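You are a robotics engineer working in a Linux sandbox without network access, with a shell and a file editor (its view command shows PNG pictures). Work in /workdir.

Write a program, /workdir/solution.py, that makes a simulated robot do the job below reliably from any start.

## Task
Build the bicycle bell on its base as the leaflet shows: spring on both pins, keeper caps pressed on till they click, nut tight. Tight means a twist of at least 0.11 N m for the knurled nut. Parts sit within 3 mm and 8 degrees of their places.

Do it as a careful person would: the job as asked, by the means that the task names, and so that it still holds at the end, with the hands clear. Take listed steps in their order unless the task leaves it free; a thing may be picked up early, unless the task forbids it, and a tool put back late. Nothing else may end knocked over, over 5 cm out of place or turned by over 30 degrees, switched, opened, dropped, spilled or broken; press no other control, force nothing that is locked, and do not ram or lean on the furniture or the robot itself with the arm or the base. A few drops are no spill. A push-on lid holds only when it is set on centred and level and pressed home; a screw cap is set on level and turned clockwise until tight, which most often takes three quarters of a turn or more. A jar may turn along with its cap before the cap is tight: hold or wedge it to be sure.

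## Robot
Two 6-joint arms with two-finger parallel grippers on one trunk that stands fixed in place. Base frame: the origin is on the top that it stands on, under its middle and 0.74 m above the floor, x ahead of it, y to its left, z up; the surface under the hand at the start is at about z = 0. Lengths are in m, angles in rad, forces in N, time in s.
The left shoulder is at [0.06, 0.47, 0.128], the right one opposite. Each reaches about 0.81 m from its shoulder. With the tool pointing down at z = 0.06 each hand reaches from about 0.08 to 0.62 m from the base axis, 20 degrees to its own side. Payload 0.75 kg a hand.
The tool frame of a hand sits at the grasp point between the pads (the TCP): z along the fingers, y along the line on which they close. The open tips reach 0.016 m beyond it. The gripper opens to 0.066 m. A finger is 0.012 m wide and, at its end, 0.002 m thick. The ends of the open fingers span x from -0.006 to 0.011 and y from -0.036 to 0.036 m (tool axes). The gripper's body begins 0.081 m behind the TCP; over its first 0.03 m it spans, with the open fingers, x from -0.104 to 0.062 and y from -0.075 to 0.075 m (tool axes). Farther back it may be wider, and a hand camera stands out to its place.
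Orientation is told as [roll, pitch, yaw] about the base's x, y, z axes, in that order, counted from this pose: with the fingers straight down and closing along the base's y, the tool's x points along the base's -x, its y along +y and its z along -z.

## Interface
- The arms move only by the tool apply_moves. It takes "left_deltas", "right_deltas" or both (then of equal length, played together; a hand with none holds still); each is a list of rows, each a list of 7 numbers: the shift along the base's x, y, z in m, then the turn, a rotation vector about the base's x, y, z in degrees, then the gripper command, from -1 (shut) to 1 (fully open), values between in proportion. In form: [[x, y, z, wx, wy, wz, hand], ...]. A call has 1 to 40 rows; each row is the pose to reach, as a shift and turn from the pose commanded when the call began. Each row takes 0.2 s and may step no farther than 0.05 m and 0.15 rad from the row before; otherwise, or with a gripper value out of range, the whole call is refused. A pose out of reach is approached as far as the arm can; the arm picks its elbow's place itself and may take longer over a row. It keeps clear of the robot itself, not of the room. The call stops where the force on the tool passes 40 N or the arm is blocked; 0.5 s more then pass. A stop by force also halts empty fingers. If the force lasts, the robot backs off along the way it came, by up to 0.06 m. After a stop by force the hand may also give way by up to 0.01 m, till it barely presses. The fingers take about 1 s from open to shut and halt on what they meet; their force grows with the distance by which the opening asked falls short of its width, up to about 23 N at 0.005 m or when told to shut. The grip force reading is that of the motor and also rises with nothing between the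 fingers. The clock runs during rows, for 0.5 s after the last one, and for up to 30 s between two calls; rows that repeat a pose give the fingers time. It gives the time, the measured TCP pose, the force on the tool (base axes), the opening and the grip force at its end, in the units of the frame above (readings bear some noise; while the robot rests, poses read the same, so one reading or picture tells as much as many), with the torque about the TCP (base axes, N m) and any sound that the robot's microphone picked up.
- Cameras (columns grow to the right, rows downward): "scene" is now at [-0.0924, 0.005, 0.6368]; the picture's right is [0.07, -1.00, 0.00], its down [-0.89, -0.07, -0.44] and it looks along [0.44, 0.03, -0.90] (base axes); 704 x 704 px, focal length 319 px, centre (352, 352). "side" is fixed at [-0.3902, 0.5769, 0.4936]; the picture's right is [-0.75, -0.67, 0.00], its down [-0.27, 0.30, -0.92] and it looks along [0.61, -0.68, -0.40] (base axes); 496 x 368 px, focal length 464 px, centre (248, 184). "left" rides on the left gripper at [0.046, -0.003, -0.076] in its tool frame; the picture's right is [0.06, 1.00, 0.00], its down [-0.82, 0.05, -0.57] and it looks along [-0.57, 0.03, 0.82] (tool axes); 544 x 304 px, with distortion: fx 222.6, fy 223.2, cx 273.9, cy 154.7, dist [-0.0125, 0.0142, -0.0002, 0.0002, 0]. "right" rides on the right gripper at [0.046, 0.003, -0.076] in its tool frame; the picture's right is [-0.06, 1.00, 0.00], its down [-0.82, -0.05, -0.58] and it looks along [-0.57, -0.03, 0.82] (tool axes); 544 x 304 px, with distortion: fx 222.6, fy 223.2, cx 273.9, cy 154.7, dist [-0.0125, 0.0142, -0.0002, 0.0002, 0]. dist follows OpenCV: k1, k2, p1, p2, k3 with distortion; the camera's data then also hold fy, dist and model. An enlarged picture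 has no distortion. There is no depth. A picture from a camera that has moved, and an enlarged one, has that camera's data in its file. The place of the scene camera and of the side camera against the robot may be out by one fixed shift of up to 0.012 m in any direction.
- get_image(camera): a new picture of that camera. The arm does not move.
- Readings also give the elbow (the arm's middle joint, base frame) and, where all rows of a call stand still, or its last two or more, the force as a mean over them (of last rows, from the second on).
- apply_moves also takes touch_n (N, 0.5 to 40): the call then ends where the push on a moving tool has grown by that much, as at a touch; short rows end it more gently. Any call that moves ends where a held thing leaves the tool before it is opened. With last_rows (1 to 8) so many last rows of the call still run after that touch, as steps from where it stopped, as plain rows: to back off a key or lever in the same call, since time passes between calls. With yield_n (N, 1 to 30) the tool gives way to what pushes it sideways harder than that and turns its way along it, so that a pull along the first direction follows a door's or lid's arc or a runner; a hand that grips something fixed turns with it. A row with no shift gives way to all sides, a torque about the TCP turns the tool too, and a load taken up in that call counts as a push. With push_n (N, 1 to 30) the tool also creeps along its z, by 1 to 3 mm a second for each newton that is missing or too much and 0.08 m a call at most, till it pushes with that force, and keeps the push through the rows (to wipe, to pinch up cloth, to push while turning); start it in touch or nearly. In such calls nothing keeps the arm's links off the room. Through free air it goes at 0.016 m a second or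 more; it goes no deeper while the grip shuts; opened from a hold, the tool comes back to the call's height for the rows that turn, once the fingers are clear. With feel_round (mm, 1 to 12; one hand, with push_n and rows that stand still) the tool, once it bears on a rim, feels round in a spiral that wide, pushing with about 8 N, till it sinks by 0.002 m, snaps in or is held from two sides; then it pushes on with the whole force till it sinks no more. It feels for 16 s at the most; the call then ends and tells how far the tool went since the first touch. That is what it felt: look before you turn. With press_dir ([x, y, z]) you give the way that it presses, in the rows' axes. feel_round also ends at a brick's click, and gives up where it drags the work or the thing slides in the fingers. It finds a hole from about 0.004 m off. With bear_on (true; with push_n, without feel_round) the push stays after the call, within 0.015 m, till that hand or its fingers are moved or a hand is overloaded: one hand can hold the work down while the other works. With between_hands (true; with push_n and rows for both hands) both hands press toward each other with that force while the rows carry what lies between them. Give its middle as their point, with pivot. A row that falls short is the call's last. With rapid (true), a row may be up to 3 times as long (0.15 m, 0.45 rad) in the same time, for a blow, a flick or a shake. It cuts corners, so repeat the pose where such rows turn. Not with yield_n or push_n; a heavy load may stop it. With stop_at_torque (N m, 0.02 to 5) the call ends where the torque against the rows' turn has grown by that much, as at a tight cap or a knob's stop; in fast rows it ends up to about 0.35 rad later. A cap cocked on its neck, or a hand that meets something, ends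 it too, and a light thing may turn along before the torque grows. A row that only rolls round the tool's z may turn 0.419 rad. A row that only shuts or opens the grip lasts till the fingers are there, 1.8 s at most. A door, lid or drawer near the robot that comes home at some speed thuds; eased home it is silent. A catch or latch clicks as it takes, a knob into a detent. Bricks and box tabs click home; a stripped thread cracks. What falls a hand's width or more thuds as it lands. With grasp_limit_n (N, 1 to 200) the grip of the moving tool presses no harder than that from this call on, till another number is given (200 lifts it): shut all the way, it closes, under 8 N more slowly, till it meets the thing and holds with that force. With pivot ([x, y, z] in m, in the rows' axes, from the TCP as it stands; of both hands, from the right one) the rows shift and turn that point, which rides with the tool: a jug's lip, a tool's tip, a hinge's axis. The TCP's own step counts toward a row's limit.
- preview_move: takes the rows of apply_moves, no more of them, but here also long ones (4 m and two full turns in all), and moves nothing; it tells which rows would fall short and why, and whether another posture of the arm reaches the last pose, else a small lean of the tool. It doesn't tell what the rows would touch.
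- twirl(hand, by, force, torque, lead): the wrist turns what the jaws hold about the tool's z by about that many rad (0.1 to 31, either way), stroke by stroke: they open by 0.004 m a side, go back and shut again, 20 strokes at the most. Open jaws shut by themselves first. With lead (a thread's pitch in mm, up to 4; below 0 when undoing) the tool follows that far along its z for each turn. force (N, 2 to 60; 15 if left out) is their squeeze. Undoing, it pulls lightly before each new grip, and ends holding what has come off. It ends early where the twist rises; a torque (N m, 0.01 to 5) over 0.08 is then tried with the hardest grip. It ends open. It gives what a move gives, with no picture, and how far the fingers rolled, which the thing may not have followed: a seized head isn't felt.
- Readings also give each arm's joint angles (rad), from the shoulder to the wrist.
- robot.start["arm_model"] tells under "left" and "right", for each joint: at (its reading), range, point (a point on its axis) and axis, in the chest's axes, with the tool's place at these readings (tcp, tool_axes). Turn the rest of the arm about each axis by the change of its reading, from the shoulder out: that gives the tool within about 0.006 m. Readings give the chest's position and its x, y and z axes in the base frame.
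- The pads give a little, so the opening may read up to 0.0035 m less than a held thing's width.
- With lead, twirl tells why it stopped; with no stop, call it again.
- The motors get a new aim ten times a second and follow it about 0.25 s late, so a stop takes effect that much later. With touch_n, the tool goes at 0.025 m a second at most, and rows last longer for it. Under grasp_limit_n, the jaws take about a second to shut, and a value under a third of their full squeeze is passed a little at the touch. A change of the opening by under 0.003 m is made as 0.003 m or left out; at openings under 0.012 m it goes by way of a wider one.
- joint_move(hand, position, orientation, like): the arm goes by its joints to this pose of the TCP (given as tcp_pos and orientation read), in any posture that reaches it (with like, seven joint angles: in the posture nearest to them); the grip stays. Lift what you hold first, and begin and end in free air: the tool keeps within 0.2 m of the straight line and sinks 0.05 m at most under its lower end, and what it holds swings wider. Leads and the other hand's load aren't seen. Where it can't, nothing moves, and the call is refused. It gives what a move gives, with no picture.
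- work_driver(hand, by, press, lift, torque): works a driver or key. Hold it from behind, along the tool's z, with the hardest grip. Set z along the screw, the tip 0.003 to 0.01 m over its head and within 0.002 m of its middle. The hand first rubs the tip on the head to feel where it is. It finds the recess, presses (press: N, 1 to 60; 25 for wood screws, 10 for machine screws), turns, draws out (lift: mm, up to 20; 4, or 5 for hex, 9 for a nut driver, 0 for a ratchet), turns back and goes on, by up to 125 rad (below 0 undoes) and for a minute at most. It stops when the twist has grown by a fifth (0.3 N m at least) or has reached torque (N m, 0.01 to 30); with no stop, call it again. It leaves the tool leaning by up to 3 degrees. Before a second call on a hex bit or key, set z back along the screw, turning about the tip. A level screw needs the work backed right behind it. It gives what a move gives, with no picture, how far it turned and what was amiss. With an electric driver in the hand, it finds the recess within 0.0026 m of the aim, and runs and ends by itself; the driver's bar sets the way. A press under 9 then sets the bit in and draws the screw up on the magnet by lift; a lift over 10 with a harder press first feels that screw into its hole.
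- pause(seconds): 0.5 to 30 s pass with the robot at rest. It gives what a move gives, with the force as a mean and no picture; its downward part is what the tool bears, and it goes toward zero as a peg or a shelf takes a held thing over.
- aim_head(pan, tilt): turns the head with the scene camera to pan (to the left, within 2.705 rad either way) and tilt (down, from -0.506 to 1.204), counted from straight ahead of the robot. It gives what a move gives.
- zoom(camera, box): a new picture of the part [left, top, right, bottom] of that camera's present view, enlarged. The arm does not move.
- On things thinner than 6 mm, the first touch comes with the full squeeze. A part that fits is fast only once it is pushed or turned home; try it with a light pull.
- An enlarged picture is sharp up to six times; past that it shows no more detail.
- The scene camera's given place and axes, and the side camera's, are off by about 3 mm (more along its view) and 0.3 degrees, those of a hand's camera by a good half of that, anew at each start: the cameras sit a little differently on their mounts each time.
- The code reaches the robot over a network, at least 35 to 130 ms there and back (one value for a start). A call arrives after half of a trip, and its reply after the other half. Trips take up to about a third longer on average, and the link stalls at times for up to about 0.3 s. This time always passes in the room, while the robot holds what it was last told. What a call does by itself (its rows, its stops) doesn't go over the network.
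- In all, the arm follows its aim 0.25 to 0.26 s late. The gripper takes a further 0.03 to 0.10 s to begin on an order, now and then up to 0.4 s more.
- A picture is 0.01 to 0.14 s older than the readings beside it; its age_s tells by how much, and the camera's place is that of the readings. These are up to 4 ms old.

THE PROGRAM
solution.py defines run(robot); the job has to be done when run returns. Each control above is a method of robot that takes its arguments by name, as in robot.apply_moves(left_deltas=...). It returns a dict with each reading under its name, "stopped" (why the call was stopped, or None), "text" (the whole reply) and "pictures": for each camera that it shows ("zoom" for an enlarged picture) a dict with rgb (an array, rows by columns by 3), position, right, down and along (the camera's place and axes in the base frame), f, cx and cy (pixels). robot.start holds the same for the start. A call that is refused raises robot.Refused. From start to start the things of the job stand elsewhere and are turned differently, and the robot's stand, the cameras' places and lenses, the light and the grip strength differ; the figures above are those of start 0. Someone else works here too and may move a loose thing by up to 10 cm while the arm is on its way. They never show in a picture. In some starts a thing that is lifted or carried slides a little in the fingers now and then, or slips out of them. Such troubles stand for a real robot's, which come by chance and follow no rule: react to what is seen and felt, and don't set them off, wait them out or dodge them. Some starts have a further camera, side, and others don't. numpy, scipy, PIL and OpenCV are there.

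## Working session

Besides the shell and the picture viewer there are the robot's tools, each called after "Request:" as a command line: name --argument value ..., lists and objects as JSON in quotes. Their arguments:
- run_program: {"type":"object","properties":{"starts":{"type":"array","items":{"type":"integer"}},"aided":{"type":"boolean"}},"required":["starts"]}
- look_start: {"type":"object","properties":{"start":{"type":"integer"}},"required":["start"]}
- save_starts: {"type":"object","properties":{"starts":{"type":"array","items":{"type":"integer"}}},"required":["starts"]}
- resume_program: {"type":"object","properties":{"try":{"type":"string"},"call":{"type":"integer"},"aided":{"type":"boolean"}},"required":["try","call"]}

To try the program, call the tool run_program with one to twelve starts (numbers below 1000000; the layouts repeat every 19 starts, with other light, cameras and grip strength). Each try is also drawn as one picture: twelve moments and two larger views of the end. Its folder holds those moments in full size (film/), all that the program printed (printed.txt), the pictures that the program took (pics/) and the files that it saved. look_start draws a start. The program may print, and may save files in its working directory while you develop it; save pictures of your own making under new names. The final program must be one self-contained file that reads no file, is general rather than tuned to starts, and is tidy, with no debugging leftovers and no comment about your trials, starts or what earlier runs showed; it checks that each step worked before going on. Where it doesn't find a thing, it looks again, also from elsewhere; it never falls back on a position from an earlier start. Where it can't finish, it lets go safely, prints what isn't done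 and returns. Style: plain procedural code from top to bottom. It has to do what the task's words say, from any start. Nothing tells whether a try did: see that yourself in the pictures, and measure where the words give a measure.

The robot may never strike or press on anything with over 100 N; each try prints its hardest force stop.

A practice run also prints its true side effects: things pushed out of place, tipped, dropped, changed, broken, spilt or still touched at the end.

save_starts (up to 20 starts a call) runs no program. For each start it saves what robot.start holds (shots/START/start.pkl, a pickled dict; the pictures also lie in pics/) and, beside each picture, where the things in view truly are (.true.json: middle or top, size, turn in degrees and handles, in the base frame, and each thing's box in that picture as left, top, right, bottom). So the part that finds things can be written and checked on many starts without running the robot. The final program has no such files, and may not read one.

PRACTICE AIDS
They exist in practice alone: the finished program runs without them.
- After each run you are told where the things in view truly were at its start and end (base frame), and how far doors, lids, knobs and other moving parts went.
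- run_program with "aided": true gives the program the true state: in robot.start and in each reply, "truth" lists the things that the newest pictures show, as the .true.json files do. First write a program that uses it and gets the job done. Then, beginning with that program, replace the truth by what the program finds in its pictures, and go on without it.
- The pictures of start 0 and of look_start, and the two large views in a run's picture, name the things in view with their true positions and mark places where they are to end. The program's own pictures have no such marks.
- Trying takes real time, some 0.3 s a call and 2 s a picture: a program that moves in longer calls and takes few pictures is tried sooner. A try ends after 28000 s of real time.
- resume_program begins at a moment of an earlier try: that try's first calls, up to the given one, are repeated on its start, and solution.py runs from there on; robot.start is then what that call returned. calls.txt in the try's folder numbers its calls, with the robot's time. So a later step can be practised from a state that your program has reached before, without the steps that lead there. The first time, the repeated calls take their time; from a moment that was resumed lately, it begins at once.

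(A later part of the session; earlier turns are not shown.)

```bash
cd /workdir; cat src/90_run.py; cat src/00_head.py
```

```text
# ---------------------------------------------------------------- keeping track of the things

def new_world(robot):
    hands = {name: new_hand(robot, name) for name in ("left", "right")}
    lenses = {name: lens_of(robot.start["pictures"][name], hand["read"]) for name, hand in hands.items()}
    return dict(robot=robot, hands=hands, lenses=lenses, shift=np.zeros(3), parts=parts_in_order(), bell=None, troubled=False,
                fixed=[(robot_shape(hands.values()), np.eye(4))], boards=[gear_board_shape(), dome_board_shape()],
                leaflet=leaflet_shape(), stand=stand_shape(), dish=dish_shape(), post=post_shape(), crown=crown_shape())


def park_both(world):
    for hand in world["hands"].values():
        park(obstacles(standing(world)), hand)
    return True


def aim_head(world, pan, tilt):
    world["robot"].aim_head(pan=pan, tilt=tilt)
    world["lenses"]["scene"] = lens_of(world["robot"].get_image(camera="scene")["pictures"]["scene"])
    view = whole_table(world)
    learn_table(world, view)
    return view


def survey(world):
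    """Finds the leaflet, the stand and the boards with the scene camera, from several places if need be."""
    park_both(world)
    before = {id(shape): frame for shape, frame in world["fixed"]}
    for pan, tilt in ((0, 1.15), (0.5, 0.9), (-0.5, 0.9)):
        view = aim_head(world, pan, tilt)
        del world["fixed"][1:]
        leaflet = before.get(id(world["leaflet"]), find_leaflet(world, view))
        if leaflet is not None:
            world["fixed"].append((world["leaflet"], leaflet))
        if world["bell"] is None:
            world["bell"] = find_stand(world, view)
            if world["bell"] is None:
                continue
            world["shift"][2], world["bell"][2, 3] = DISH_HEIGHT - world["bell"][2, 3], DISH_HEIGHT
            view = whole_table(world)
        world["fixed"].append((world["stand"], world["bell"]))
        boards = [None, None]
        for index, shape in enumerate(world["boards"]):
            boards[index] = find_board(world, view, shape, before.get(id(shape)))
            if boards[index] is not None:
                world["fixed"].append((shape, boards[index]))
        if all(board is not None for board in boards):
            break
    require(world["bell"] is not None, "the stand was not found")
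    return boards


def place_on_boards(world, boards):
    for part in world["parts"]:
        if part["rest"] and boards[part["rest"][0]] is not None:
            part["peg"] = boards[part["rest"][0]] @ pose(np.array(part["rest"][1:]) * MM)
            if part["pegged"]:
                part["frame"], part["sure"] = part["peg"], True


def meet_bell(world, hand):
    """Takes a hand's first look at the bell, which tells how that hand truly leans."""
    for distance in (0.085, 0.11, 0.14):
        try:
            if look_from(world, [hand], world["bell"][:3, 3], distance):
                return sight_bell(world, hand, True)
        except Mishap as mishap:
            print("Looking at the bell again:", mishap)


def search(world, part):
    """Seeks a part with the scene camera, and then with the hands' cameras."""
    park_both(world)
    part["frame"] = None
    frame, like = max((seek_in(world, part, view) for view in table_views(world)), key=lambda item: item[1])
    ways = [world["bell"][:3, :3] @ spun(z=yaw)[:3, 0] for yaw in (90, 270, 180, 0)]
    middle = carry(world["bell"], [0.03, 0, 0.01 - DISH_HEIGHT])
    places = [(part["peg"][:3, 3], None, 0.45)] if part["pegged"] and part["peg"] is not None else []
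    places += [(world["bell"][:3, 3], None, 0.45)] if world["parts"][0]["built"] else []
    places += [(middle + 0.05 * way, way, 0.45) for way in sorted(ways, key=lambda way: -way[0])]
    places += [(np.array([x, y, 0.01]), None, 0.3) for y in (0.12, -0.12, 0.33, -0.33) for x in (0.12, 0.33)]
    for point, side, enough in places:
        if like > enough:
            break
        sighting = look_from(world, world["hands"].values(), point, 0.13, side)
        if sighting:
            frame, like = max((frame, like), seek_in(world, part, sighting[1]), key=lambda item: item[1])
    if like < 0.3 and part["decoys"]:
        # Nothing else is left, so the likeliest of the things that were turned down gets another chance.
        frame, like = max((frame, like), *part["decoys"], key=lambda item: item[1])
        part["decoys"], part["doubt"] = [], 0.7 * part["doubt"]
    require(like > 0.2, "it was not found")
    part["frame"], part["sure"] = frame, False


def inspect(world, part):
    """Makes sure, from close by, that a thing is the part and how it lies. In doubt, it looks again from elsewhere."""
    middle, lying = carry(part["frame"], part["middle"]), part["frame"]
    # How far the spring has rolled shows only when it is seen lengthwise.
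    side, best = lying[:3, 0] if part["kind"] == "spring" else None, (lying, 0.0)
    for reach in (0.016, 0.03):
        sighting = look_from(world, world["hands"].values(), middle, 0.07, side)
        if not sighting:
            break
        hand, view = sighting
        frame, like = identify(world, part, hand["name"], middle, reach)
        shift = (middle - carry(frame, part["middle"])) * [1, 1, 0]
        if norm(shift) < 0.012 and not view["placed"]:
            hand["offset"], frame = hand["offset"] + shift, shifted(frame, shift)
        best = max(best, (frame, like), key=lambda item: item[1])
        if like > 0.42:
            break
        side = turn(UP * 2) @ unit((view["frame"][:3, 3] - middle) * [1, 1, 0])
    if best[1] < part["doubt"]:
        part["decoys"].append((lying, best[1]))
        part["frame"] = None
        raise Mishap("what was taken for it is something else")
    part.update(frame=best[0], sure=True, pegged=on_peg(part, best[0]), decoys=[])


def find_again(world, part):
    """Finds a part that is not where it was. Its board may have been moved, or else the part alone."""
    place_on_boards(world, survey(world))
    search(world, part)


# ---------------------------------------------------------------- the job

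def recover(world):
    """After a mishap, frees the hands: a part that is still held is put down."""
    for hand in world["hands"].values():
        part = hand["held"]
        if hand["parked"]:
            continue
        if part:
            send(hand, [hand["command"]] * 3)
        if part and not grips(hand, part):
            part["over_bell"] = norm((grip_frame(hand) - world["bell"])[:2, 3]) < 0.05
            part["frame"], hand["held"] = None, None
        if not hand["held"] and hand["grip"] == -1:
            set_opening(hand, max(0.0125, hand["opening"] + 0.006), grasp_limit_n=200)
        retreat(hand)
        if hand["held"]:
            put_down(world, hand)


def fell_home(world, part):
    """Whether a part that was lost over the bell has fallen onto its own seat."""
    sighting = look_from(world, world["hands"].values(), seat_of(world, part)[:3, 3], 0.075)
    part["frame"] = seat_of(world, part)
    part["built"] = bool(sighting and seen_seated(world, sighting[0], part))
    part["frame"] = part["frame"] if part["built"] else None
    return part["built"]


def make_sure(world, part):
    if part["frame"] is None:
        find_again(world, part)
    if not part["sure"]:
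        inspect(world, part)


def relay(world, part):
    """Sets a part down where it can be taken better or, if no hand can take it, pushes it there."""
    plan = plan_relay(world, part)[1]
    if plan and len(part["failed"]) < 4:
        trace('== relay', part['name'], plan['hand']['name'], np.degrees(math.atan2(plan['grip'][2, 0], -plan['grip'][2, 2])))
        pick(world, part, plan)
        put_down(world, plan["hand"])
        return
    part["sure"], part["failed"] = False, []
    push = plan_shove(world, part)
    require(push, "no hand can take it")
    trace('== shove', part['name'], push[0]['name'], push[2])
    shove(world, part, *push)


def make_way(world, nut):
    """Moves the nut at once if the dome would hem it in later. Tells whether that is settled."""
    trace_checkpoint(world, 'way')
    if nut["frame"] is None or norm((nut["frame"] - world["bell"])[:2, 3]) > 0.1:
        return True
    make_sure(world, nut)
    dome = nut["host"]
    lying, dome["frame"] = dome["frame"], seat_of(world, dome)
    cost, dome["frame"] = plan_direct(world, nut)[0], lying
    if cost > 4:
        relay(world, nut)
    return True


def bring_to_seat(world, part):
    """Takes a part to its seat or, if no grip leads there, a step of the way."""
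    if part["frame"] is None and part["over_bell"] and fell_home(world, part):
        return
    make_sure(world, part)
    plan = plan_direct(world, part)[1]
    if plan is None:
        relay(world, part)
        return
    trace('== plan', part['name'], plan['hand']['name'], np.degrees(math.atan2(plan['grip'][2, 0], -plan['grip'][2, 2])))
    if part["kind"] == "dome":
        rehearse(world, part, plan)
    pick(world, part, plan)
    plan["hand"]["turn"] = plan["seat_turn"]
    seat(world, plan["hand"])


def make_fast(world, part):
    """Does what a part needs once it is on its seat."""
    if part["kind"] == "cap" and not part["fast"]:
        press_on(world, part)
    if part["kind"] == "nut":
        screw_on(world, part)


def finished(part):
    return part["fast"] if part["kind"] in ("cap", "nut") else part["built"]


def fit_on(world, part):
    """One try at fitting a part. Tells whether it is done."""
    trace_checkpoint(world, part['name'])
    if part["kind"] == "spring" and abs(askew(world, part["host"])) > STRAIGHT:
        centre_lever(world, part["host"])
    if not part["built"]:
        bring_to_seat(world, part)
    if part["built"]:
        make_fast(world, part)
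    return finished(part)


def persist(world, what, tries, step, *arguments):
    """Repeats a step till it tells that it is done. After a mishap, the hands are freed first."""
    for _ in range(tries):
        try:
            if world["troubled"]:
                recover(world)
                world["troubled"] = False
            if step(world, *arguments):
                return True
        except (Mishap, world["robot"].Refused) as mishap:
            print("Trouble with the %s: %s" % (what, mishap))
            trace('MISHAP', what, mishap)
            world["troubled"] = True
    return False


def prepare(world):
    """Finds the things, and learns how each hand truly stands."""
    place_on_boards(world, survey(world))
    for hand in world["hands"].values():
        sight_fingers(world, hand)
    views = table_views(world)
    for part in world["parts"]:
        if part["frame"] is None:
            frame, like = max((seek_in(world, part, view) for view in views), key=lambda item: item[1])
            part["frame"] = frame if like > 0.3 else None
    for hand in world["hands"].values():
        meet_bell(world, hand)
    for part in world["parts"]:
        if part["frame"] is None:
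            persist(world, part["name"], 1, search, part)
    return True


def run(robot):
    world = new_world(robot)
    if persist(world, "survey", 3, prepare):
        persist(world, "nut", 8, make_way, part_of(world, "nut"))
        for part in world["parts"]:
            if part["kind"] == "dome":
                persist(world, "rotor", 7, turn_straight, part_of(world, "rotor"))
                persist(world, "lever", 4, centre_lever, part_of(world, "lever"))
            if not persist(world, part["name"], 24, fit_on, part):
                break
    persist(world, "arms", 3, park_both)
    undone = [part["name"] for part in world["parts"] if not finished(part)]
    print("Not done: " + ", ".join(undone) if undone else "The bell is built.")
import itertools
import math

import cv2
import numpy as np
from scipy.spatial import ConvexHull
from scipy.spatial.transform import Rotation

MM = 0.001



class Mishap(Exception):
    """A step did not work."""


def require(condition, complaint):
    if not condition:
        raise Mishap(complaint)
```

```bash
cd /workdir; cat src/60_see.py
```

```text
# ---------------------------------------------------------------- finding things

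WORK_AREA = np.array([[-0.06, -0.52], [0.56, 0.52]])
LEVELS = [DISH_HEIGHT, BOARD_TOP, 6 * MM, 0.0]
# The ways in which a part rests: by how many degrees it leans, and toward which of its own directions.
SIDES = dict(lever=[(0, 0), (169, 45), (90, 143), (90, -65)],
             spring=[(lean, 90) for lean in (0, 45, -45, 90)],
             rotor=[(lean, 90) for lean in (0, 45, -45, 90, -90, 180)] + [(28, 0), (-28, 0)])


def lens_of(picture, tool=np.eye(4)):
    """A camera's lens, and its place on the tool or in the room."""
    return dict(mount=inverse(tool) @ prepared(picture)["frame"], f=picture["f"], cx=picture["cx"], cy=picture["cy"],
                size=np.array(picture["rgb"].shape[1::-1]), table=None)


def zoom_on(world, camera, points=None, spare=0.0):
    """An enlarged picture of the points and so much (m) around them, or the whole picture."""
    lens, hand = world["lenses"][camera], world["hands"].get(camera)
    mend = true_tool(hand) @ inverse(hand["read"]) if hand else pose(world["shift"])
    frame, size = mend @ (hand["read"] if hand else np.eye(4)) @ lens["mount"], lens["size"]
    low, high = np.zeros(2), size
    if points is not None:
        pixels = project(dict(lens, frame=frame), points).reshape(-1, 2)
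        extra = spare * lens["f"] / norm(np.reshape(points, (-1, 3)).mean(0) - frame[:3, 3])
        low, high = (pixels.min(0) - extra).clip(0, size), (pixels.max(0) + extra).clip(0, size)
        sides = np.maximum(high - low, size / 6)
        low = ((low + high - sides) / 2).clip(0, size - sides)
        high = low + sides
    view = prepared(world["robot"].zoom(camera=camera, box=np.r_[low, high].round().astype(int).tolist())["pictures"]["zoom"])
    view.update(frame=mend @ view["frame"], camera=camera)
    return view


def in_picture(view, point, border):
    pixel = project(view, point)
    return ((pixel > border) & (pixel < view["size"] - border)).all()


def ground(view, height=0.0):
    """Where each pixel's line of sight meets a level plane, and whether that is in the work area."""
    pixels = np.stack(np.meshgrid(*map(np.arange, view["rgb"].shape[1::-1])), -1)
    points = at_height(view, pixels, height)
    inside = ((points[..., :2] > WORK_AREA[0]) & (points[..., :2] < WORK_AREA[1])).all(-1)
    return points, inside & ((points - view["frame"][:3, 3]) @ view["frame"][:3, 2] > 0)


def silhouette(view, placed, grow=0.0):
    """Mask of the pixels that the shapes cover, grown by so much (m)."""
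    mask = np.zeros(view["rgb"].shape[:2], np.uint8)
    for shape, frame in placed:
        for solid in shape["solids"]:
            points = carry(frame, solid["skin"] if solid["radius"] > 0.1 else solid["corners"])
            depths = carry(inverse(view["frame"]), points)[:, 2]
            if (depths > 0.02).sum() > 2:
                hull = cv2.convexHull(project(view, points[depths > 0.02]).clip(-9000, 9000).round().astype(np.int32))
                cv2.fillConvexPoly(mask, hull, 1)
                cv2.polylines(mask, [hull], True, 1, int(2 * grow * view["f"] / depths[depths > 0.02].mean()) + 1)
    return mask > 0


def tones(view):
    """Logarithms of red over green, of blue over green, and of the brightness."""
    logs = np.log(view["smooth"] + 4.0)
    return np.dstack([logs[..., 0] - logs[..., 1], logs[..., 2] - logs[..., 1], np.log(view["smooth"].mean(2) + 4.0)])


def learn_table(world, view):
    """Notes the table's colour in this camera; all other colours are told against it."""
    shades = tones(view)
    bare = ground(view)[1] & ~silhouette(view, standing(world)) & (shades[..., 0] > 0.1) & (shades[..., 2] > 3.8)
    lens = world["lenses"][view["camera"]]
    if bare.mean() > 0.05 or lens["table"] is None:
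        lens["table"] = np.median(shades[bare], axis=0) if bare.any() else world["lenses"]["scene"]["table"]


def colour_mask(world, view, colour):
    red, blue, light = np.moveaxis(tones(view) - world["lenses"][view["camera"]]["table"], -1, 0)
    if colour == "red":
        return red > 0.4
    if colour == "blue":
        return (red < -0.45) & (blue > 0.5)
    if colour == "gold":
        return (blue < -0.42) & (red < 0.3)
    grey = (blue - red > 0.24) & (blue - red < 0.95) & (blue > 0.06)
    return grey & (light > -0.1) if colour == "white" else grey & (light < -0.45) if colour == "black" else grey


def blobs(mask, smoothing=0):
    """The pixels of each patch of the mask, largest first."""
    mask = mask.astype(np.uint8)
    if smoothing:
        mask = cv2.morphologyEx(mask, cv2.MORPH_OPEN, np.ones((smoothing, smoothing), np.uint8))
    _, labels, stats, _ = cv2.connectedComponentsWithStats(mask)
    order = [index for index in np.argsort(-stats[:, 4]) if index and stats[index, 4] > 5]
    return [np.argwhere(labels == index)[:, ::-1] for index in order[:30]]


def area_of(view, pixels):
    """The area that a patch on the table turns toward the camera."""
    ray = at_height(view, pixels.mean(0), 0.01) - view["frame"][:3, 3]
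    return len(pixels) * (ray @ view["frame"][:3, 2]) ** 3 / norm(ray) / view["f"] ** 2


def standing(world, but=None):
    """All that is known to stand on the table, as shapes with their frames."""
    held = [hand["held"] for hand in world["hands"].values()] + [but]
    return world["fixed"] + [(part["shape"], part["frame"]) for part in world["parts"]
                             if part["frame"] is not None and not any(part is other for other in held)]


def find_leaflet(world, view):
    points, inside = ground(view)
    for pixels in blobs(colour_mask(world, view, "white") & inside & (points[..., 0] > 0.15), 3)[:3]:
        hull = cv2.convexHull(at_height(view, pixels, 0)[:, :2].astype(np.float32))
        hull = cv2.approxPolyDP(hull, 0.008, True)[:, 0]
        feet = [(a, b) for a, b in zip(hull, np.roll(hull, 1, 0)) if 0.3 < norm(a - b) < 0.5]
        if feet:
            first, second = min(feet, key=lambda ends: norm(ends[0] + ends[1]))
            inward = np.cross(UP, [*(first - second), 0])
            inward *= np.sign(inward[:2] @ (first + second))
            return pose([*(first + second) / 2, 0], turn(UP * math.atan2(inward[1], inward[0])))
    return None


def find_stand(world, view):
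    """The bell's frame, sought around each blue patch that may be the stand's block."""
    shape, best = stand_shape(), (None, 0.0)
    for pixels in blobs(colour_mask(world, view, "blue") & ground(view)[1] & ~silhouette(view, world["fixed"], 8 * MM), 3)[:3]:
        block = at_height(view, pixels.mean(0), 0.055)
        close = zoom_on(world, view["camera"], block, 0.115)
        guesses = [pose([*block[:2], DISH_HEIGHT]) @ spun(z=yaw) @ pose([-0.062, 0, 0]) for yaw in range(0, 360, 6)]
        best = max(best, locate(shape, guesses, [close], spread(20, 8, 0.3, 4), 0.025)[:2], key=lambda item: item[1])
    trace('stand', best[1])
    return best[0] if best[1] > 0.35 else None


def flat_on_table(view, frame):
    """A board's frame, levelled and moved along the line of sight onto the table."""
    top = at_height(view, project(view, carry(frame, BOARD_TOP * UP)), BOARD_TOP)
    return pose(top - BOARD_TOP * UP, turn(UP * math.radians(yaw_of(frame))))


def find_board(world, view, shape, before):
    """A board's frame: where it was before, or else sought by the pattern of the things on it and checked by its edges."""
    if before is not None:
        close = zoom_on(world, view["camera"], before[:3, 3], 0.15)
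        seen, match, _ = locate(shape, [before], [close], spread(10, 1, 0.2, 2), 0.015)
        if match > 0.28:
            return flat_on_table(view, seen)
    mask = colour_mask(world, view, "grey") | colour_mask(world, view, "red")
    patches = blobs(mask & ground(view)[1] & ~silhouette(view, world["fixed"], 2 * MM))
    spots = [at_height(view, pixels.mean(0), 0.025)[:2] for pixels in patches if 3e-5 < area_of(view, pixels) < 2e-3]
    guesses = []
    for first, second in itertools.permutations(spots, 2):
        for a, b in itertools.combinations(shape["marks"], 2):
            if abs(norm(first - second) - norm(a - b)) < 0.01:
                axes = turn(UP * (math.atan2(*(first - second)[::-1]) - math.atan2(*(a - b)[::-1])))
                frame = pose([*(first + second - axes[:2, :2] @ (a + b)) / 2, 0], axes)
                misses = np.linalg.norm((shape["marks"] @ axes[:2, :2].T + frame[:2, 3])[:, None] - spots, axis=2).min(1)
                guesses.append((np.exp(-(misses / 0.012) ** 2).sum(), frame))
    best, tried = (None, 0.0), []
    for score, guess in sorted(guesses, key=lambda item: -item[0]):
        if score > 2.2 and len(tried) < 4 and all(norm(gap(guess, other)[:3]) > 0.02 for other in tried):
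            tried.append(guess)
            close = zoom_on(world, view["camera"], guess[:3, 3], 0.15)
            guesses = [guess @ spun(z=yaw) for yaw in (-4, -2, 0, 2, 4)]
            fit = locate(shape, guesses, [close], spread(10, 1, 0.2, 2), 0.015)
            trace('board', score, fit[1])
            best = max(best, (fit[0], fit[1] * score / 4), key=lambda item: item[1])
    return flat_on_table(view, best[0]) if best[1] > 0.2 else None


def support_under(world, view, pixel):
    """The height of the level surface that a line of sight meets first: the dish, a board, the plate or the table."""
    blocks = obstacles([item for item in world["fixed"][1:] if item[0] is not world["leaflet"]])
    for height in LEVELS[:-1]:
        if room_for(blocks, at_height(view, [pixel], height + 6 * MM) - 8 * MM * UP)[0] < 0:
            return height
    return 0.0


def lying_poses(part):
    """The turns in which a part may have come to rest, in one list for each side that it may lie on."""
    if part["kind"] == "dome":
        return [[np.eye(4)] + [spun(z=yaw) @ spun(x=18) for yaw in range(0, 360, 45)]]
    if part["kind"] == "gear" or not part["period"]:
        phases = [spun(z=yaw) for yaw in ((0, 4, -4, 8) if part["period"] else (0,))]
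        sideways = [[spun(z=quarter + yaw) @ spun(y=90) for yaw in range(0, 90, 18)] for quarter in range(0, 360, 90)]
        return [phases, [phase @ spun(y=180) for phase in phases], *sideways]
    return [[spun(z=yaw) @ spun(y=lean) @ spun(z=-toward) for yaw in range(0, part["period"], 12)]
            for lean, toward in SIDES[part["kind"]]]


def finger_cover(hand):
    return fingers_shape(hand["opening"]), grip_frame(hand), 1.0 * MM


def covers_for(world, view, part):
    """What may hide a loose part in this view: the fingers before a hand's camera, the stand and what is built on it."""
    hand = world["hands"].get(view["camera"])
    built = [(other["shape"], other["frame"], 0.3 * MM) for other in world["parts"] if other["built"] and other is not part]
    return ([finger_cover(hand)] if hand else []) + [(world["stand"], world["bell"], 0.0)] + built


def unexplained(pixels, normals, known, scale):
    """For each edge point, whether no edge of a known thing runs there too. The scale is in pixels per m."""
    apart = pixels[:, None] - known[0]
    near = (np.abs((apart * known[1]).sum(2)) < 1.2 * MM * scale) & (np.linalg.norm(apart, axis=2) < 2.5 * MM * scale)
    return ~(near & (np.abs(normals @ known[1].T) > 0.9)).any(1)


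def all_round(pixels, borne, scale):
    """The mean of how well the edge points are borne out, by length of edge, with the worst sides counted twice."""
    cells = np.unique(np.round(pixels / (1.2 * MM * scale)), axis=0, return_inverse=True)[1].ravel()
    weights = 1 / np.bincount(cells)[cells]
    sides = (np.arctan2(*(pixels - np.average(pixels, 0, weights)).T) * 3 / np.pi + 3).astype(int)
    means = sorted(np.average(borne[sides == side], 0, weights[sides == side]) for side in set(sides))
    return 0.6 * np.average(borne, 0, weights) + 0.6 * np.mean(means[:2])


def likeness(world, view, part, frame, covers, known):
    """How well a fit is borne out: by edges that nothing else accounts for, by its colour, and by standing out."""
    placed, scale = [(part["shape"], frame)], view["f"] / norm((frame - view["frame"])[:3, 3])
    _, _, pixels, normals = seen_edges(part["shape"], frame, view, covers)
    seen = ~silhouette(view, [cover[:2] for cover in covers[:view["camera"] in world["hands"]]], MM)
    inside = silhouette(view, placed) & seen
    around = silhouette(view, placed, 4 * MM) & ~silhouette(view, placed, MM) & seen
    if min(inside.sum(), around.sum()) < 20 or len(pixels) < 12:
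        return 0.0
    offsets, strengths = edge_peaks(view, pixels, normals, 4)
    borne = (strengths * np.exp(-0.5 * (offsets / 1.2) ** 2)).max(1)
    match = all_round(pixels, borne * (0.25 + 0.75 * unexplained(pixels, normals, known, scale)), scale)
    match *= min(1, 0.35 + len(pixels) / len(seen_edges(part["shape"], frame, view, border=-2000)[0]))
    bore = part["shape"].get("bore")
    if bore and len(seen_edges(bore, frame, view, covers)[0]) > 20:
        match *= min(1.2, 0.5 + refine(bore, frame, [view], frame, spread(0.3, 0.3, 0.1, 0.1), covers, (1.5, 1.0))[1])
    if part["kind"] == "spring":
        along = unit(project(view, carry(frame, [MM, 0, 0])) - project(view, frame[:3, 3]))
        ribs = np.abs(along[0] * view["gx"] + along[1] * view["gy"]).sum(2)[inside]
        match *= min(1.35, np.median(ribs) / 0.06)
    if part["kind"] in ("lever", "rotor") and lean_of(frame) > 135:
        match *= 0.75
    shades, colour = tones(view), colour_mask(world, view, part["colour"])
    odd = np.linalg.norm((shades[inside] - np.median(shades[around], axis=0)) * [2, 2, 1], axis=1) > 0.3
    match *= min(1, 0.3 + 2 * odd.mean()) * min(1, (0.6 if part["colour"] == "grey" else 0.25) + 1.2 * colour[inside].mean())
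    return match * (1 - 0.3 * colour[around].mean())


def settled(part, frame):
    """Of the frames in which a part looks the same: right side up and, if it is round, with its y level."""
    if part["kind"] in ("ring", "spring") and frame[2, 2] < 0:
        frame = frame @ pose(2 * part["middle"]) @ spun(x=180)
    if part["kind"] == "spring" and abs(frame[2, 0]) < 0.2:
        frame = nudged(frame, np.r_[0, 0, 0, np.cross(frame[:3, 0], unit(frame[:3, 0] * [1, 1, 0]))])
    if part["kind"] in ("cap", "nut") and lean_of(frame) < 25:
        frame = pose(carry(frame, part["middle"]) - part["middle"])
    return frame if part["period"] else frame @ spun(z=math.degrees(math.atan2(frame[2, 1], frame[2, 0])))


def on_peg(part, frame):
    return part["peg"] is not None and norm((frame - part["peg"])[:3, 3] * [1, 1, 2]) < 7 * MM and lean_of(frame) < 15


def rested(world, part, frame, eye):
    """The frame, moved along the line of sight till the part lies on something. None if it can lie on nothing."""
    blocks, lowest = obstacles(world["fixed"]), carry(frame, part["corners"])[:, 2].min()
    if lowest > DISH_HEIGHT + 3 * MM and norm((frame - world["bell"])[:2, 3]) < 0.045:
        return frame
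    ray = unit(carry(frame, part["middle"]) - eye)
    if part["peg"] is not None and lean_of(frame) < 15:
        result = shifted(frame, ray * (part["peg"] - frame)[2, 3] / ray[2])
        if on_peg(part, result):
            return result
    for level in sorted(LEVELS, key=lambda level: abs(level - lowest)):
        result = shifted(frame, ray * (level - lowest) / ray[2])
        x, y, z = carry(result, part["middle"])
        inner, under = room_for(blocks, np.array([[x, y, 0.3 * level + 0.7 * z], [x, y, level - 2 * MM]]))
        if inner > 0 > under and abs(level - lowest) < 0.03:
            return result
    return None


def identify(world, part, camera, spot, reach):
    """Fits the part, in any way it may lie, to what shows near a spot. Gives its frame and the likeness."""
    view = zoom_on(world, camera, spot, part["radius"] + reach + 8 * MM)
    pixel, eye, covers, fits = project(view, spot), view["frame"][:3, 3], covers_for(world, view, part), []
    floor, depth = support_under(world, view, pixel), 12 if camera in world["hands"] else 4
    for turns in lying_poses(part):
        heights = [floor - carry(turned, part["corners"] - part["middle"])[:, 2].min() for turned in turns]
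        guesses = [pose(at_height(view, pixel, height)) @ turned @ pose(-part["middle"]) for turned, height in zip(turns, heights)]
        fits += fits_near(part["shape"], guesses, [view], spread(15, depth, 10, 12), reach, covers, 3)
    if part["peg"] is not None and norm((carry(part["peg"], part["middle"]) - spot)[:2]) < reach + 0.015:
        fits += fits_near(part["shape"], [part["peg"]], [view], spread(15, depth / 3, 2, 8), 0.012, covers, 2)
    nearby = [item for item in standing(world, part)[1:] if norm((item[1][:3, 3] - spot)[:2]) < 0.2]
    known = seen_edges(dict(pieces=[(world["stand"], world["bell"])] + nearby), np.eye(4), view)[2:]
    best = fits[0][0], 0.0
    for seen, match, _ in sorted(fits, key=lambda fit: -fit[1]):
        frame = rested(world, part, settled(part, seen), eye) if 1.5 * match > best[1] else None
        if frame is not None:
            # A fit that must be moved far along the line of sight is of the wrong size.
            stretch = norm(carry(frame, part["middle"]) - eye) / norm(carry(seen, part["middle"]) - eye)
            like = likeness(world, view, part, seen, covers, known) * math.exp(-((stretch - 1) / 0.12) ** 2)
            best = max(best, (frame, like), key=lambda item: item[1])
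    trace_view('identify', view, [(part["shape"], best[0])], covers)
    trace_identify(world, part, view, spot, reach, *best)
    return best


def seek_in(world, part, view):
    """The best fit of a part among the patches of its colour that nothing known accounts for."""
    mask = colour_mask(world, view, part["colour"]) & ground(view, 0.01)[1]
    light, contrast = tones(view)[..., 2], {"grey": 1, "black": -1}.get(part["colour"], 0)
    fingers = [finger_cover(hand)[:2] for name, hand in world["hands"].items() if name == view["camera"]]
    for shape, frame in standing(world, part) + fingers:
        for solid in shape["solids"]:
            region = silhouette(view, [(dict(solids=[solid]), frame)], (3 if contrast else 1) * MM + 0.05 * solid["radius"])
            if not solid.get("flat"):
                mask &= ~region
            elif contrast and shape is world["stand"] and region.any():
                mask &= ~region | (contrast * (light - np.median(light[region])) > 0.35)
    best = None, 0.0
    patches = blobs(cv2.morphologyEx(mask.astype(np.uint8), cv2.MORPH_CLOSE, np.ones((3, 3), np.uint8)), 2)
    spots = [at_height(view, pixels.mean(0), support_under(world, view, pixels.mean(0)) + 0.01)
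             for pixels in patches if 0.1 < area_of(view, pixels) / part["radius"] ** 2 < 6]
    blocks = obstacles(world["fixed"])
    spots = [spot for spot in spots if room_for(blocks, spot[None])[0] > 3 * MM]
    if part["peg"] is not None and in_picture(view, part["peg"][:3, 3], 20):
        spots.insert(0, carry(part["peg"], part["middle"]))
    decoys = [carry(decoy, part["middle"]) for decoy, _ in part["decoys"]]
    for spot in [spot for spot in spots if all(norm((spot - decoy)[:2]) > 0.015 for decoy in decoys)][:5]:
        fit = identify(world, part, view["camera"], spot, 0.004 + 0.5 * part["radius"])
        best = max(best, fit, key=lambda item: item[1])
    return best


def whole_table(world):
    return zoom_on(world, "scene", [[x, y, 0] for x in WORK_AREA[:, 0] for y in WORK_AREA[:, 1]])


def table_views(world):
    """The work area in three overlapping pictures of the scene camera."""
    return [zoom_on(world, "scene", [[x, y + side, 0] for x in WORK_AREA[:, 0] for side in (-0.19, 0.19)])
            for y in (0, 0.32, -0.32)]
```

```bash
cd /workdir; cat src/40_arm.py; cat src/50_clear.py
```

```text
# ---------------------------------------------------------------- moving the arms
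# Friction and gravity keep the tool some millimetres off its command. The offset is steady while
# the tool goes down, so exact places are reached from above, and each hand learns its offset on the way.

JOINTS = [0, 1, 3, 4, 5, 6]
DOWN = np.diag([-1.0, 1.0, -1.0])
UP = np.array([0.0, 0.0, 1.0])
FULL_OPENING = 0.066
JOINT_PLAY = np.array([0.0, 0.015, 0.009, 0.0, 0.004, 0.0])
JOINT_STIFFNESS = np.array([43.0, 265.0, 227.0, 10.4, 37.0, 10.4])  # N m per rad


def new_hand(robot, name):
    model = robot.start["arm_model"][name]
    at, points = np.array(model["at"])[JOINTS], np.array(model["point"])[JOINTS]
    upper = points[2] - points[1]
    side = 1 if name == "left" else -1
    hand = dict(
        robot=robot, name=name, side=side, grip=1.0, held=None, parked=False,
        shoulder=points[1] + robot.start["chest position"], sense=np.sign(model["axis"][0][2]),
        links=(norm(upper), norm(points[4] - points[2]), norm(model["tcp"] - points[4])),
        bend=math.atan2(np.cross(model["axis"][1], UP) @ upper, upper[2]) - at[1],
        limits=np.array(model["range"])[JOINTS],
        lead=np.zeros(6), retreat=None, play=np.zeros(3), waist_play=0.0025, clicked=False, match=0.0,
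        lean=np.eye(3), offset=np.zeros(3), at_bell=(np.eye(3), np.zeros(3)), tips=np.array([0, 0, 0.016]))
    take_readings(hand, robot.start)
    hand["command"] = hand["read"].copy()
    return hand


def arm_pose(hand, angles):
    """The tool's pose, the elbow and the wrist at these joint angles."""
    upper, fore, tool = hand["links"]
    waist = turn([0, 0, hand["sense"] * angles[0]])
    elbow = hand["shoulder"] + upper * (waist @ turn([0, angles[1] + hand["bend"], 0]))[:, 2]
    axes = waist @ turn([0, angles[1] + angles[2], 0])
    wrist = elbow + fore * axes[:, 2]
    axes = axes @ turn([0, 0, hand["sense"] * angles[3]]) @ turn([0, angles[4], 0]) @ turn([0, 0, hand["sense"] * angles[5]])
    return pose(wrist + tool * axes[:, 2], axes), elbow, wrist


def arm_angles(hand, frame, wrist=0):
    """Joint angles for a tool pose; out of reach, the arm is stretched toward it.

    The wrist bends to the side that the sign of wrist gives, or else to that which asks less roll of the forearm."""
    upper, fore, tool = hand["links"]
    x, y, z = frame[:3, 3] - tool * frame[:3, 2] - hand["shoulder"]
    fold = math.acos(min(1.0, (x * x + y * y + z * z - upper ** 2 - fore ** 2) / (2 * upper * fore)))
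    lift = math.atan2(math.hypot(x, y), z) - math.atan2(fore * math.sin(fold), upper + fore * math.cos(fold))
    waist = math.atan2(y, x)
    rest = (turn([0, 0, waist]) @ turn([0, lift + fold, 0])).T @ frame[:3, :3]
    side = math.copysign(1, wrist or rest[0, 2])
    return np.array([hand["sense"] * waist, lift - hand["bend"], fold + hand["bend"],
                     hand["sense"] * math.atan2(side * rest[1, 2], side * rest[0, 2]),
                     side * math.acos(np.clip(rest[2, 2], -1, 1)),
                     hand["sense"] * math.atan2(side * rest[2, 1], -side * rest[2, 0])])


def angles_now(hand, frame):
    """Joint angles for a tool pose near the present one."""
    return arm_angles(hand, frame, hand["reply"][hand["name"] + "_joint angles"][5])


def strain(hand, angles):
    """How awkward a posture is: 0 when easy, infinite where the arm cannot work."""
    spare = np.minimum(angles - hand["limits"][:, 0], hand["limits"][:, 1] - angles).min()
    if spare < 0.05 or angles[2] < 0.6 or abs(angles[4]) < 0.3:
        return math.inf
    return (4 * max(0, 1.05 - angles[2]) + 4 * max(0, 0.25 - spare) + 2 * max(0, 0.8 - abs(angles[4]))
            + 0.3 * abs(angles[3]) + 2 * (angles[4] < 0) + 3 * (abs(angles[4]) < 0.4))


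def take_readings(hand, reply):
    name = hand["name"]
    hand["read"] = pose(reply[name + "_tcp_pos"],
                        Rotation.from_euler("xyz", reply[name + "_orientation"]).as_matrix() @ DOWN)
    hand["opening"] = reply[name + "_gripper_width"]
    hand["reply"] = reply
    hand["clicked"] |= any("heard" in line and ("snap" in line or "click" in line) for line in reply["text"].splitlines())
    trace_reply(reply)


def facing(hand, frame):
    """The turn of the waist toward a frame."""
    return turn(UP * math.atan2(*(frame[:3, 3] - hand["shoulder"])[1::-1]))


def true_tool(hand):
    """The tool's pose, corrected by what the hand's camera has shown."""
    waist = facing(hand, hand["read"])
    return pose(hand["read"][:3, 3] + hand["offset"], waist @ hand["lean"] @ waist.T @ hand["read"][:3, :3])


def correct(hand, seen, true):
    """Mends the hand's pose so that what its camera has shown at one frame lies at the true one."""
    tool, waist = true @ inverse(seen) @ true_tool(hand), facing(hand, hand["read"])
    hand["offset"] = tool[:3, 3] - hand["read"][:3, 3]
    hand["lean"] = waist.T @ tool[:3, :3] @ hand["read"][:3, :3].T @ waist


def trust_bell(hand):
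    """Takes up again the corrections that the hand's camera last found at the bell."""
    hand["lean"], hand["offset"] = hand["at_bell"]


def grip_frame(hand):
    """The tool's axes, with the origin midway between the fingertips."""
    return true_tool(hand) @ pose(hand["tips"])


def as_read(hand, frame):
    """The tool pose that the readings show when the fingertips are at this frame."""
    tool = shifted(frame @ pose(-hand["tips"]), -hand["offset"])
    waist = facing(hand, tool)
    return pose(tool[:3, 3], waist @ hand["lean"].T @ waist.T @ tool[:3, :3])


def play(hand, steps, **options):
    """Plays rows that are given as steps from the commanded pose. Tells whether they were in reach."""
    rows = np.c_[steps[:, :3], np.degrees(steps[:, 3:]), np.full(len(steps), hand["grip"])]
    reply = hand["robot"].apply_moves(**{hand["name"] + "_deltas": rows.tolist()}, **options)
    hand["command"], hand["parked"] = nudged(hand["command"], steps[-1]), False
    take_readings(hand, reply)
    if reply["stopped"]:
        hand["lead"] = np.zeros(6)
    elif "out of reach" not in reply["text"]:
        return True
    hand["command"], hand["play"] = nudged(hand["read"], hand["lead"]), np.zeros(3)
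    require(not reply["stopped"] or "torque grew" in reply["stopped"], reply["stopped"])
    return False


def send(hand, commands, **options):
    """Plays commanded tool poses, with as many rows between them as the step limits need."""
    poses, last = [], hand["command"]
    for command in commands:
        step = gap(last, command)
        count = max(1, math.ceil(norm(step[:3]) / 0.045), math.ceil(norm(step[3:]) / 0.14))
        poses += [nudged(last, step * (index + 1) / count) for index in range(count)]
        last = command
    while poses:
        steps = np.array([gap(hand["command"], item) for item in poses[:40]])
        count = len(steps) if np.linalg.norm(steps[:, 3:], axis=1).max() < 2.8 else 19
        reached, poses = play(hand, steps[:count], **options), poses[count:]
        if not reached:
            return bool(poses) and send(hand, poses, **options)
    return True


def roll(hand, angle, **options):
    """Rolls the wrist alone, clockwise as seen from the arm. Tells whether it went all the way."""
    angles = np.linspace(0, angle, math.ceil(abs(angle) / 0.39) + 1)[1:, None] if angle else np.zeros((1, 1))
    return play(hand, angles * np.r_[0, 0, 0, hand["command"][:3, 2]], **options)


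def by_joints(hand, command, angles):
    """In free air, goes to a tool pose in the posture nearest to the angles. The command is then known exactly."""
    orientation = Rotation.from_matrix(command[:3, :3] @ DOWN).as_euler("xyz")
    take_readings(hand, hand["robot"].joint_move(hand=hand["name"], position=command[:3, 3].tolist(),
                                                 orientation=orientation.tolist(), like=np.insert(angles, 2, 0).tolist()))
    stopped = hand["reply"]["stopped"]
    hand["command"], hand["parked"] = hand["read"] if stopped else command, False
    require(not stopped, stopped)


def set_opening(hand, opening, **options):
    hand["grip"] = float(np.clip(2 * opening / FULL_OPENING - 1, -1, 1))
    send(hand, [hand["command"]], **options)


def sink(hand, frame, point=np.zeros(3), back=UP, last=2.0 * MM, guided=False, waits=0, stray=math.inf):
    """Brings the fingertips to a frame from the direction back, in shrinking steps, steering by the readings.

    Near the end it waits up to so many steps to get in line; where a pin guides the hand, it hardly steers.
    Gives how far short a point of the grip frame ends, or infinity if it gets farther than stray off its line."""
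    goal = carry(frame, point)
    radius = (goal - hand["shoulder"]) * [1, 1, 0]
    across = unit(np.cross(UP, radius))
    # A stretched arm sinks by more than it is told for as long as its shoulder sticks.
    swing = arm_angles(hand, shifted(hand["read"], MM * UP))[1] - arm_angles(hand, hand["read"])[1]
    excess = float(np.clip(1 + norm(radius) * swing / MM, 1, 3))
    level, step, behind, aside, free_force = None, 0.0, 0.0, 0.0, 0.0
    for _ in range(30):
        here = grip_frame(hand)
        miss, askew = goal - carry(here, point), gap(here, frame)[3:]
        height = -miss @ back
        miss = miss + height * back
        stuck = level is not None and step > 0 and level - height < 0.25 * step
        behind = 0.0 if level is None else max(0.0, behind + 0.8 * step - (level - height))
        force = back @ hand["reply"][hand["name"] + "_ft_force"]
        free_force = free_force if stuck else max(force, 4.0)
        if norm(miss) > stray:
            return math.inf
        if height < 0.4 * last:
            break
        if stuck and (behind > (7 * MM if guided else max(0.018, 0.048 * norm(radius))) or force > free_force + 12):
            send(hand, [shifted(hand["command"], behind * back)])
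            return height
        step = (height if height < 1.4 * last else max(last, min(0.35 * height, 6 * MM if guided else 1))) / excess
        if waits and height < 4.5 * MM and norm(miss) > 0.7 * MM:
            step, waits, stuck = 0.0, waits - 1, False
        if 0.5 * MM < abs(aside) < 2 * MM and not guided:
            left_over = miss @ across / aside
            hand["waist_play"] *= 0.85 if left_over < -0.6 else 1.08 if left_over > 0.8 and hand["waist_play"] < 0.003 else 1
        aside = miss @ across
        gain = 0.0 if guided else 1.0 if level is None and height > 0.016 else 0.7 if height > 8 * MM else 0.5
        askew = askew * gain * (height > 8 * MM and norm(askew) > 0.006)
        play = across * hand["waist_play"] * norm(radius) * np.clip(aside / (0.8 * MM), -1, 1) * (not guided)
        # While the elbow sticks, steering along the arm would only pile up.
        steer = gain * (0.3 * miss + 0.7 * aside * across if stuck else miss)
        if guided and norm(miss) > MM:
            steer = 0.5 * (miss - MM * unit(miss))
        shift = steer - step * back + play - hand["play"] - np.cross(askew, here[:3, :3] @ (hand["tips"] + point))
        hand["play"], level = play, height
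        if not send(hand, [nudged(hand["command"], np.r_[shift, askew])] * (2 if norm(shift) > 4 * MM else 1)):
            break
        hand["lead"] = np.clip(gap(hand["read"], shifted(hand["command"], -play)), -0.06, 0.06)
        trace('   sink %.1f' % (step * 1e3), np.array([unit(radius), across, UP]) @ (goal - carry(grip_frame(hand), point)) * 1e3, np.degrees(gap(grip_frame(hand), frame)[3:]), 'F%.0f' % (back @ hand['reply'][hand['name'] + '_ft_force']))
    return (carry(grip_frame(hand), point) - goal) @ back


def rise(hand, distance, way=UP, share=1.0):
    """Draws the hand straight back. The joints' play is taken up first, or the tool would swing aside."""
    start, angles = grip_frame(hand), angles_now(hand, hand["read"])
    senses = np.clip((angles_now(hand, shifted(hand["read"], MM * way)) - angles) / (0.3 * MM), -1, 1)
    play = gap(hand["read"], arm_pose(hand, angles + 2 * JOINT_PLAY * senses)[0])
    step, refusals = share * play + np.r_[2 * MM * way, 0, 0, 0], 0
    for _ in range(14):
        refusals += not send(hand, [nudged(hand["command"], step)] * 2)
        moved = grip_frame(hand)[:3, 3] - start[:3, 3]
        done = moved @ way
        trace('   rise', moved * 1e3, np.degrees(gap(start, grip_frame(hand))[3:]), hand['reply'][hand['name'] + '_ft_force'])
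        if done > distance - 2 * MM or refusals > 3:
            break
        step = np.r_[min(distance - done, max(3 * MM, 0.8 * done)) * way - 0.7 * (moved - done * way), 0, 0, 0]
    hand["lead"], hand["play"] = np.clip(gap(hand["read"], hand["command"]), -0.06, 0.06), np.zeros(3)


def retreat(hand):
    """Goes straight back to where the hand's last journey ended."""
    if hand["retreat"] is not None and norm(hand["retreat"] - hand["read"][:3, 3]) > 8 * MM:
        way = hand["retreat"] - hand["read"][:3, 3]
        hand["retreat"] = None
        rise(hand, norm(way), unit(way))


def vertical_force(hand):
    return hand["reply"][hand["name"] + "_ft_force"][2]


def press(hand, force):
    """Presses down ever harder, till there is a click or the force is reached, and eases off again.

    Each joint is told to turn by as much as it yields under the load, so that the push stays upright."""
    start, place, angles = hand["command"], grip_frame(hand)[:3, 3], arm_angles(hand, hand["read"])
    heights = [carry(arm_pose(hand, angles + step)[0], hand["tips"])[2] for step in 1e-3 * np.eye(7, 6)]
    yields = (heights[6] - np.array(heights[:6])) / 1e-3 / JOINT_STIFFNESS
    aside = np.zeros(3)
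    for load in np.arange(3, 50, 2.5):
        aside += 0.5 * (place - grip_frame(hand)[:3, 3]) * [1, 1, 0]
        command = shifted(arm_pose(hand, arm_angles(hand, start) + load * yields)[0], aside)
        if hand["clicked"] or vertical_force(hand) > force or norm(aside) > 0.02 or not send(hand, [command] * 2):
            break
        trace('   press', load, gap(start, hand['command'])[:3] * 1e3, (grip_frame(hand)[:3, 3] - place) * 1e3, hand['reply'][hand['name'] + '_ft_force'])
    send(hand, [nudged(hand["command"], gap(hand["command"], start) * share) for share in (0.3, 0.6, 1, 1)])

# ---------------------------------------------------------------- keeping clear

# Boxes in the grip frame around the rail, the hand's camera, the motor with its bracket, and the wrist.
BODY = np.array([[[-26, -77, -114], [23, 77, -86]], [[-43, -14, -114], [61, 14, -86]],
                 [[-116, -27, -154], [30, 27, -106]], [[-42, -38, -230], [36, 38, -114]]]) * MM
BODY_CORNERS = np.array([corner for low, high in BODY for corner in itertools.product(*zip(low, high))])
ARM_RADIUS = 0.05
MAST_FOOT = 0.053


def robot_shape(hands):
    """The mast and the arms' feet."""
    shape = new_shape(20)
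    add_lathe(shape, 0, 0, [(MAST_FOOT / MM, 0), (MAST_FOOT / MM, 40)])
    add_prism(shape, box(-27, 29, -26, 26), 40, 85)
    add_solid(shape, np.r_[round_points(2, 0, 15, 85, 12), round_points(-118, 0, 15, 460, 12)])
    for hand in hands:
        x, y = hand["shoulder"][:2] / MM
        add_lathe(shape, x, y, [(118, 0), (118, 20), (90, 20), (90, 160)])
        add_prism(shape, box(x - 220, x, y - 75, y + 75), 0, 80)
    return finish(shape)


def obstacles(placed):
    """Joins shapes, given with their frames, to one set of surface points and one of solids."""
    points, planes = [], []
    for shape, frame in placed:
        for solid in shape["solids"]:
            points.append(carry(frame, solid["skin"]))
            normals = solid["planes"][:, :3] @ frame[:3, :3].T
            planes.append(np.c_[normals, solid["planes"][:, 3] - normals @ frame[:3, 3]])
    starts = np.cumsum([0] + [len(item) for item in planes[:-1]])
    return dict(points=np.concatenate(points), planes=np.concatenate(planes), starts=starts)


def room_for(blocks, points):
    """For each point, its distance from the nearest solid or from the table, rather too small than too large."""
    beyond = points @ blocks["planes"][:, :3].T + blocks["planes"][:, 3]
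    return np.minimum(np.maximum.reduceat(beyond, blocks["starts"], axis=1).min(1), points[:, 2])


def clearance(blocks, frame, opening):
    """The room around the fingers, and the room around the rest of the hand, at a grip frame."""
    local = carry(inverse(frame), blocks["points"])
    local = np.r_[local[np.linalg.norm(local + 0.1 * UP, axis=1) < 0.2], [[0, 0, 1]]]
    x, y, back = local[:, 0], np.abs(local[:, 1]) - opening / 2, -local[:, 2]
    near, far, outer = (np.interp(back, [-0.01, 0.04, 0.056], np.array(sizes) * MM)
                        for sizes in ([2.8, 13.3, 24], [1.2, 19.7, 31], [-2.4, 18.6, 27]))
    finger = np.maximum.reduce([-back, back - 0.09, 0.1 * back - y, 0.92 * (y - outer), 0.98 * (x - near), 0.94 * (-x - far)])
    body = np.linalg.norm(np.maximum(BODY[:, :1] - local, local - BODY[:, 1:]).clip(0), axis=2)
    tips = np.r_[finger_corners(opening, -1, 0), finger_corners(opening, 1, 0)] * MM
    room = room_for(blocks, carry(frame, np.r_[tips, BODY_CORNERS]))
    return min(finger.min(), room[:8].min()), min(body.min(), room[8:].min())


def arm_clearance(blocks, hand, angles):
    _, elbow, wrist = arm_pose(hand, angles)
    return room_for(blocks, np.linspace(wrist, elbow, 6)).min() - ARM_RADIUS


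def within_limits(hand, angles):
    return np.clip(angles, hand["limits"][:, 0] + 0.07, hand["limits"][:, 1] - 0.07)


def moved(hand, angles, shift):
    """The posture with the tool shifted, and drawn in as far as the reach asks."""
    frame = shifted(arm_pose(hand, angles)[0], shift)
    while arm_angles(hand, frame)[2] < 0.6 and norm(frame[:2, 3] - hand["shoulder"][:2]) > 0.1:
        frame[:2, 3] -= 0.01 * unit(frame[:2, 3] - hand["shoulder"][:2])
    return within_limits(hand, arm_angles(hand, frame, angles[4]))


def along_route(stops, step):
    """Postures along straight lines between the stops, at most step (rad) apart, and closer near both ends."""
    marks = np.r_[0, np.cumsum(np.abs(np.diff(stops, axis=0)).max(1) + 1e-6)]
    shares = np.linspace(0, 1, int(1.5 * marks[-1] / step) + 3)
    shares = shares * shares * (3 - 2 * shares)
    return np.array([np.interp(shares * marks[-1], marks, column) for column in np.transpose(stops)]).T


def travel_room(blocks, hand, angles):
    frame = arm_pose(hand, angles)[0] @ pose(hand["tips"])
    room = min(*clearance(blocks, frame, hand["opening"]), arm_clearance(blocks, hand, angles))
    if hand["held"]:
        load = np.concatenate([solid["corners"][::3] for solid in hand["held"]["shape"]["solids"]])
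        room = min(room, room_for(blocks, carry(frame @ hand["hold"], load)).min())
    return room


def cheapest(options, finish_cost, bound=math.inf):
    """The best of (cost, choice) options once finish_cost(choice) has added the rest of each cost."""
    best = bound, None
    for cost, choice in sorted(options, key=lambda item: item[0]):
        if cost >= best[0]:
            break
        rest, result = finish_cost(choice)
        if cost + rest < best[0]:
            best = cost + rest, result
    return best if best[1] is not None else (math.inf, None)


def length_of(first, second):
    return np.abs((second - first) * [1, 1, 1, 0.5, 0.5, 0.35]).max()


def danger(blocks, hand, angles):
    """How bad a posture is on the way: near to something or, with a load, needlessly high."""
    lofty = max(0, arm_pose(hand, angles)[0][2, 3] - 0.17) if hand["held"] else 0
    return math.exp((0.032 - travel_room(blocks, hand, angles)) / 0.007) + 20 * lofty


def risk(blocks, hand, first, second, step=0.04):
    """The length of the way between two postures, with each bit counted the more, the nearer it comes to something."""
    length = length_of(first, second)
    postures = np.linspace(first, second, int(length / step) + 2)
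    return length * (1 + np.mean([danger(blocks, hand, angles) for angles in (postures[1:] + postures[:-1]) / 2]))


def ways_out(blocks, hand, angles):
    """The best few postures in the open that lie straight up or back from this one, each with its risk."""
    frame, found = arm_pose(hand, angles)[0], []
    back, inward = -frame[:3, 2], unit((hand["shoulder"] - frame[:3, 3]) * [1, 1, 0])
    ways = [UP] + ([back, back + UP] if back[2] < 0.98 else [])
    if travel_room(blocks, hand, angles) < 0.025:
        ways += [UP + 0.6 * turn(UP * angle) @ inward for angle in np.arange(4) * np.pi / 2]
    for way in ways:
        for distance in (0.02, 0.05, 0.1, 0.17):
            end = moved(hand, angles, distance * unit(way))
            cost = risk(blocks, hand, angles, end, 0.025)
            found.append((cost + 0.2 * danger(blocks, hand, end), cost, end))
    return [item[1:] for item in sorted(found, key=lambda item: item[0])[:3]]


def plan_route(blocks, hand, start, goal):
    """The stops of the least risky way between two postures."""
    def finish_cost(stops):
        legs = list(zip(stops, stops[1:]))
        return sum(risk(blocks, hand, *leg) - length_of(*leg) for leg in legs), [start, *stops, goal]

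    options = []
    for (out_cost, first), (in_cost, last) in itertools.product(ways_out(blocks, hand, start), ways_out(blocks, hand, goal)):
        middle = (first + last) / 2
        level = UP * max(0, arm_pose(hand, last)[0][2, 3] - arm_pose(hand, first)[0][2, 3])
        for stops in ([first, last], [first, moved(hand, first, level), last], [first, moved(hand, middle, 0.08 * UP), last],
                      [first, moved(hand, first, 0.12 * UP), moved(hand, last, 0.12 * UP), last]):
            options.append((out_cost + in_cost + sum(map(length_of, stops, stops[1:])) + 0.1 * len(stops), stops))
    return cheapest(options, finish_cost)[1]


def travel(blocks, hand, frame):
    """Takes the fingertips to a frame in free air."""
    route = plan_route(blocks, hand, angles_now(hand, hand["read"]), within_limits(hand, arm_angles(hand, as_read(hand, frame))))
    trace_route(blocks, hand, route)
    hand["retreat"] = None
    commands, reach = [], norm(hand["read"][:2, 3] - hand["shoulder"][:2])
    postures = along_route(route, 0.12)
    for share, angles in zip(np.linspace(0, 1, len(postures)), postures):
        tool = arm_pose(hand, angles)[0]
        sag = 0.085 * (norm(tool[:2, 3] - hand["shoulder"][:2]) - reach)
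        lead = hand["lead"] * (1 - share * np.array([1, 1, 0, 1, 1, 1])) + [0, 0, sag, 0, 0, 0]
        commands.append(nudged(tool, lead))
    hand["lead"], hand["play"] = lead, np.zeros(3)
    # Where the wrist is nearly straight, a tool pose does not tell which way it is to bend on.
    straight = np.minimum(np.abs(postures[:-1, 4]), np.abs(postures[1:, 4])) < 0.2
    for near, group in itertools.groupby(zip(straight, commands[1:], postures[1:]), key=lambda item: item[0]):
        if near:
            for _, command, angles in group:
                by_joints(hand, pose(command[:3, 3], arm_pose(hand, angles)[0][:3, :3]), angles)
        else:
            rows = [command for _, command, _ in group]
            send(hand, rows + rows[-1:])
    hand["retreat"] = hand["read"][:3, 3]


def park(blocks, hand):
    if not hand["parked"]:
        travel(blocks, hand, pose([*hand["shoulder"][:2] + [0.2, 0], 0.23], DOWN))
        hand["parked"] = True
```

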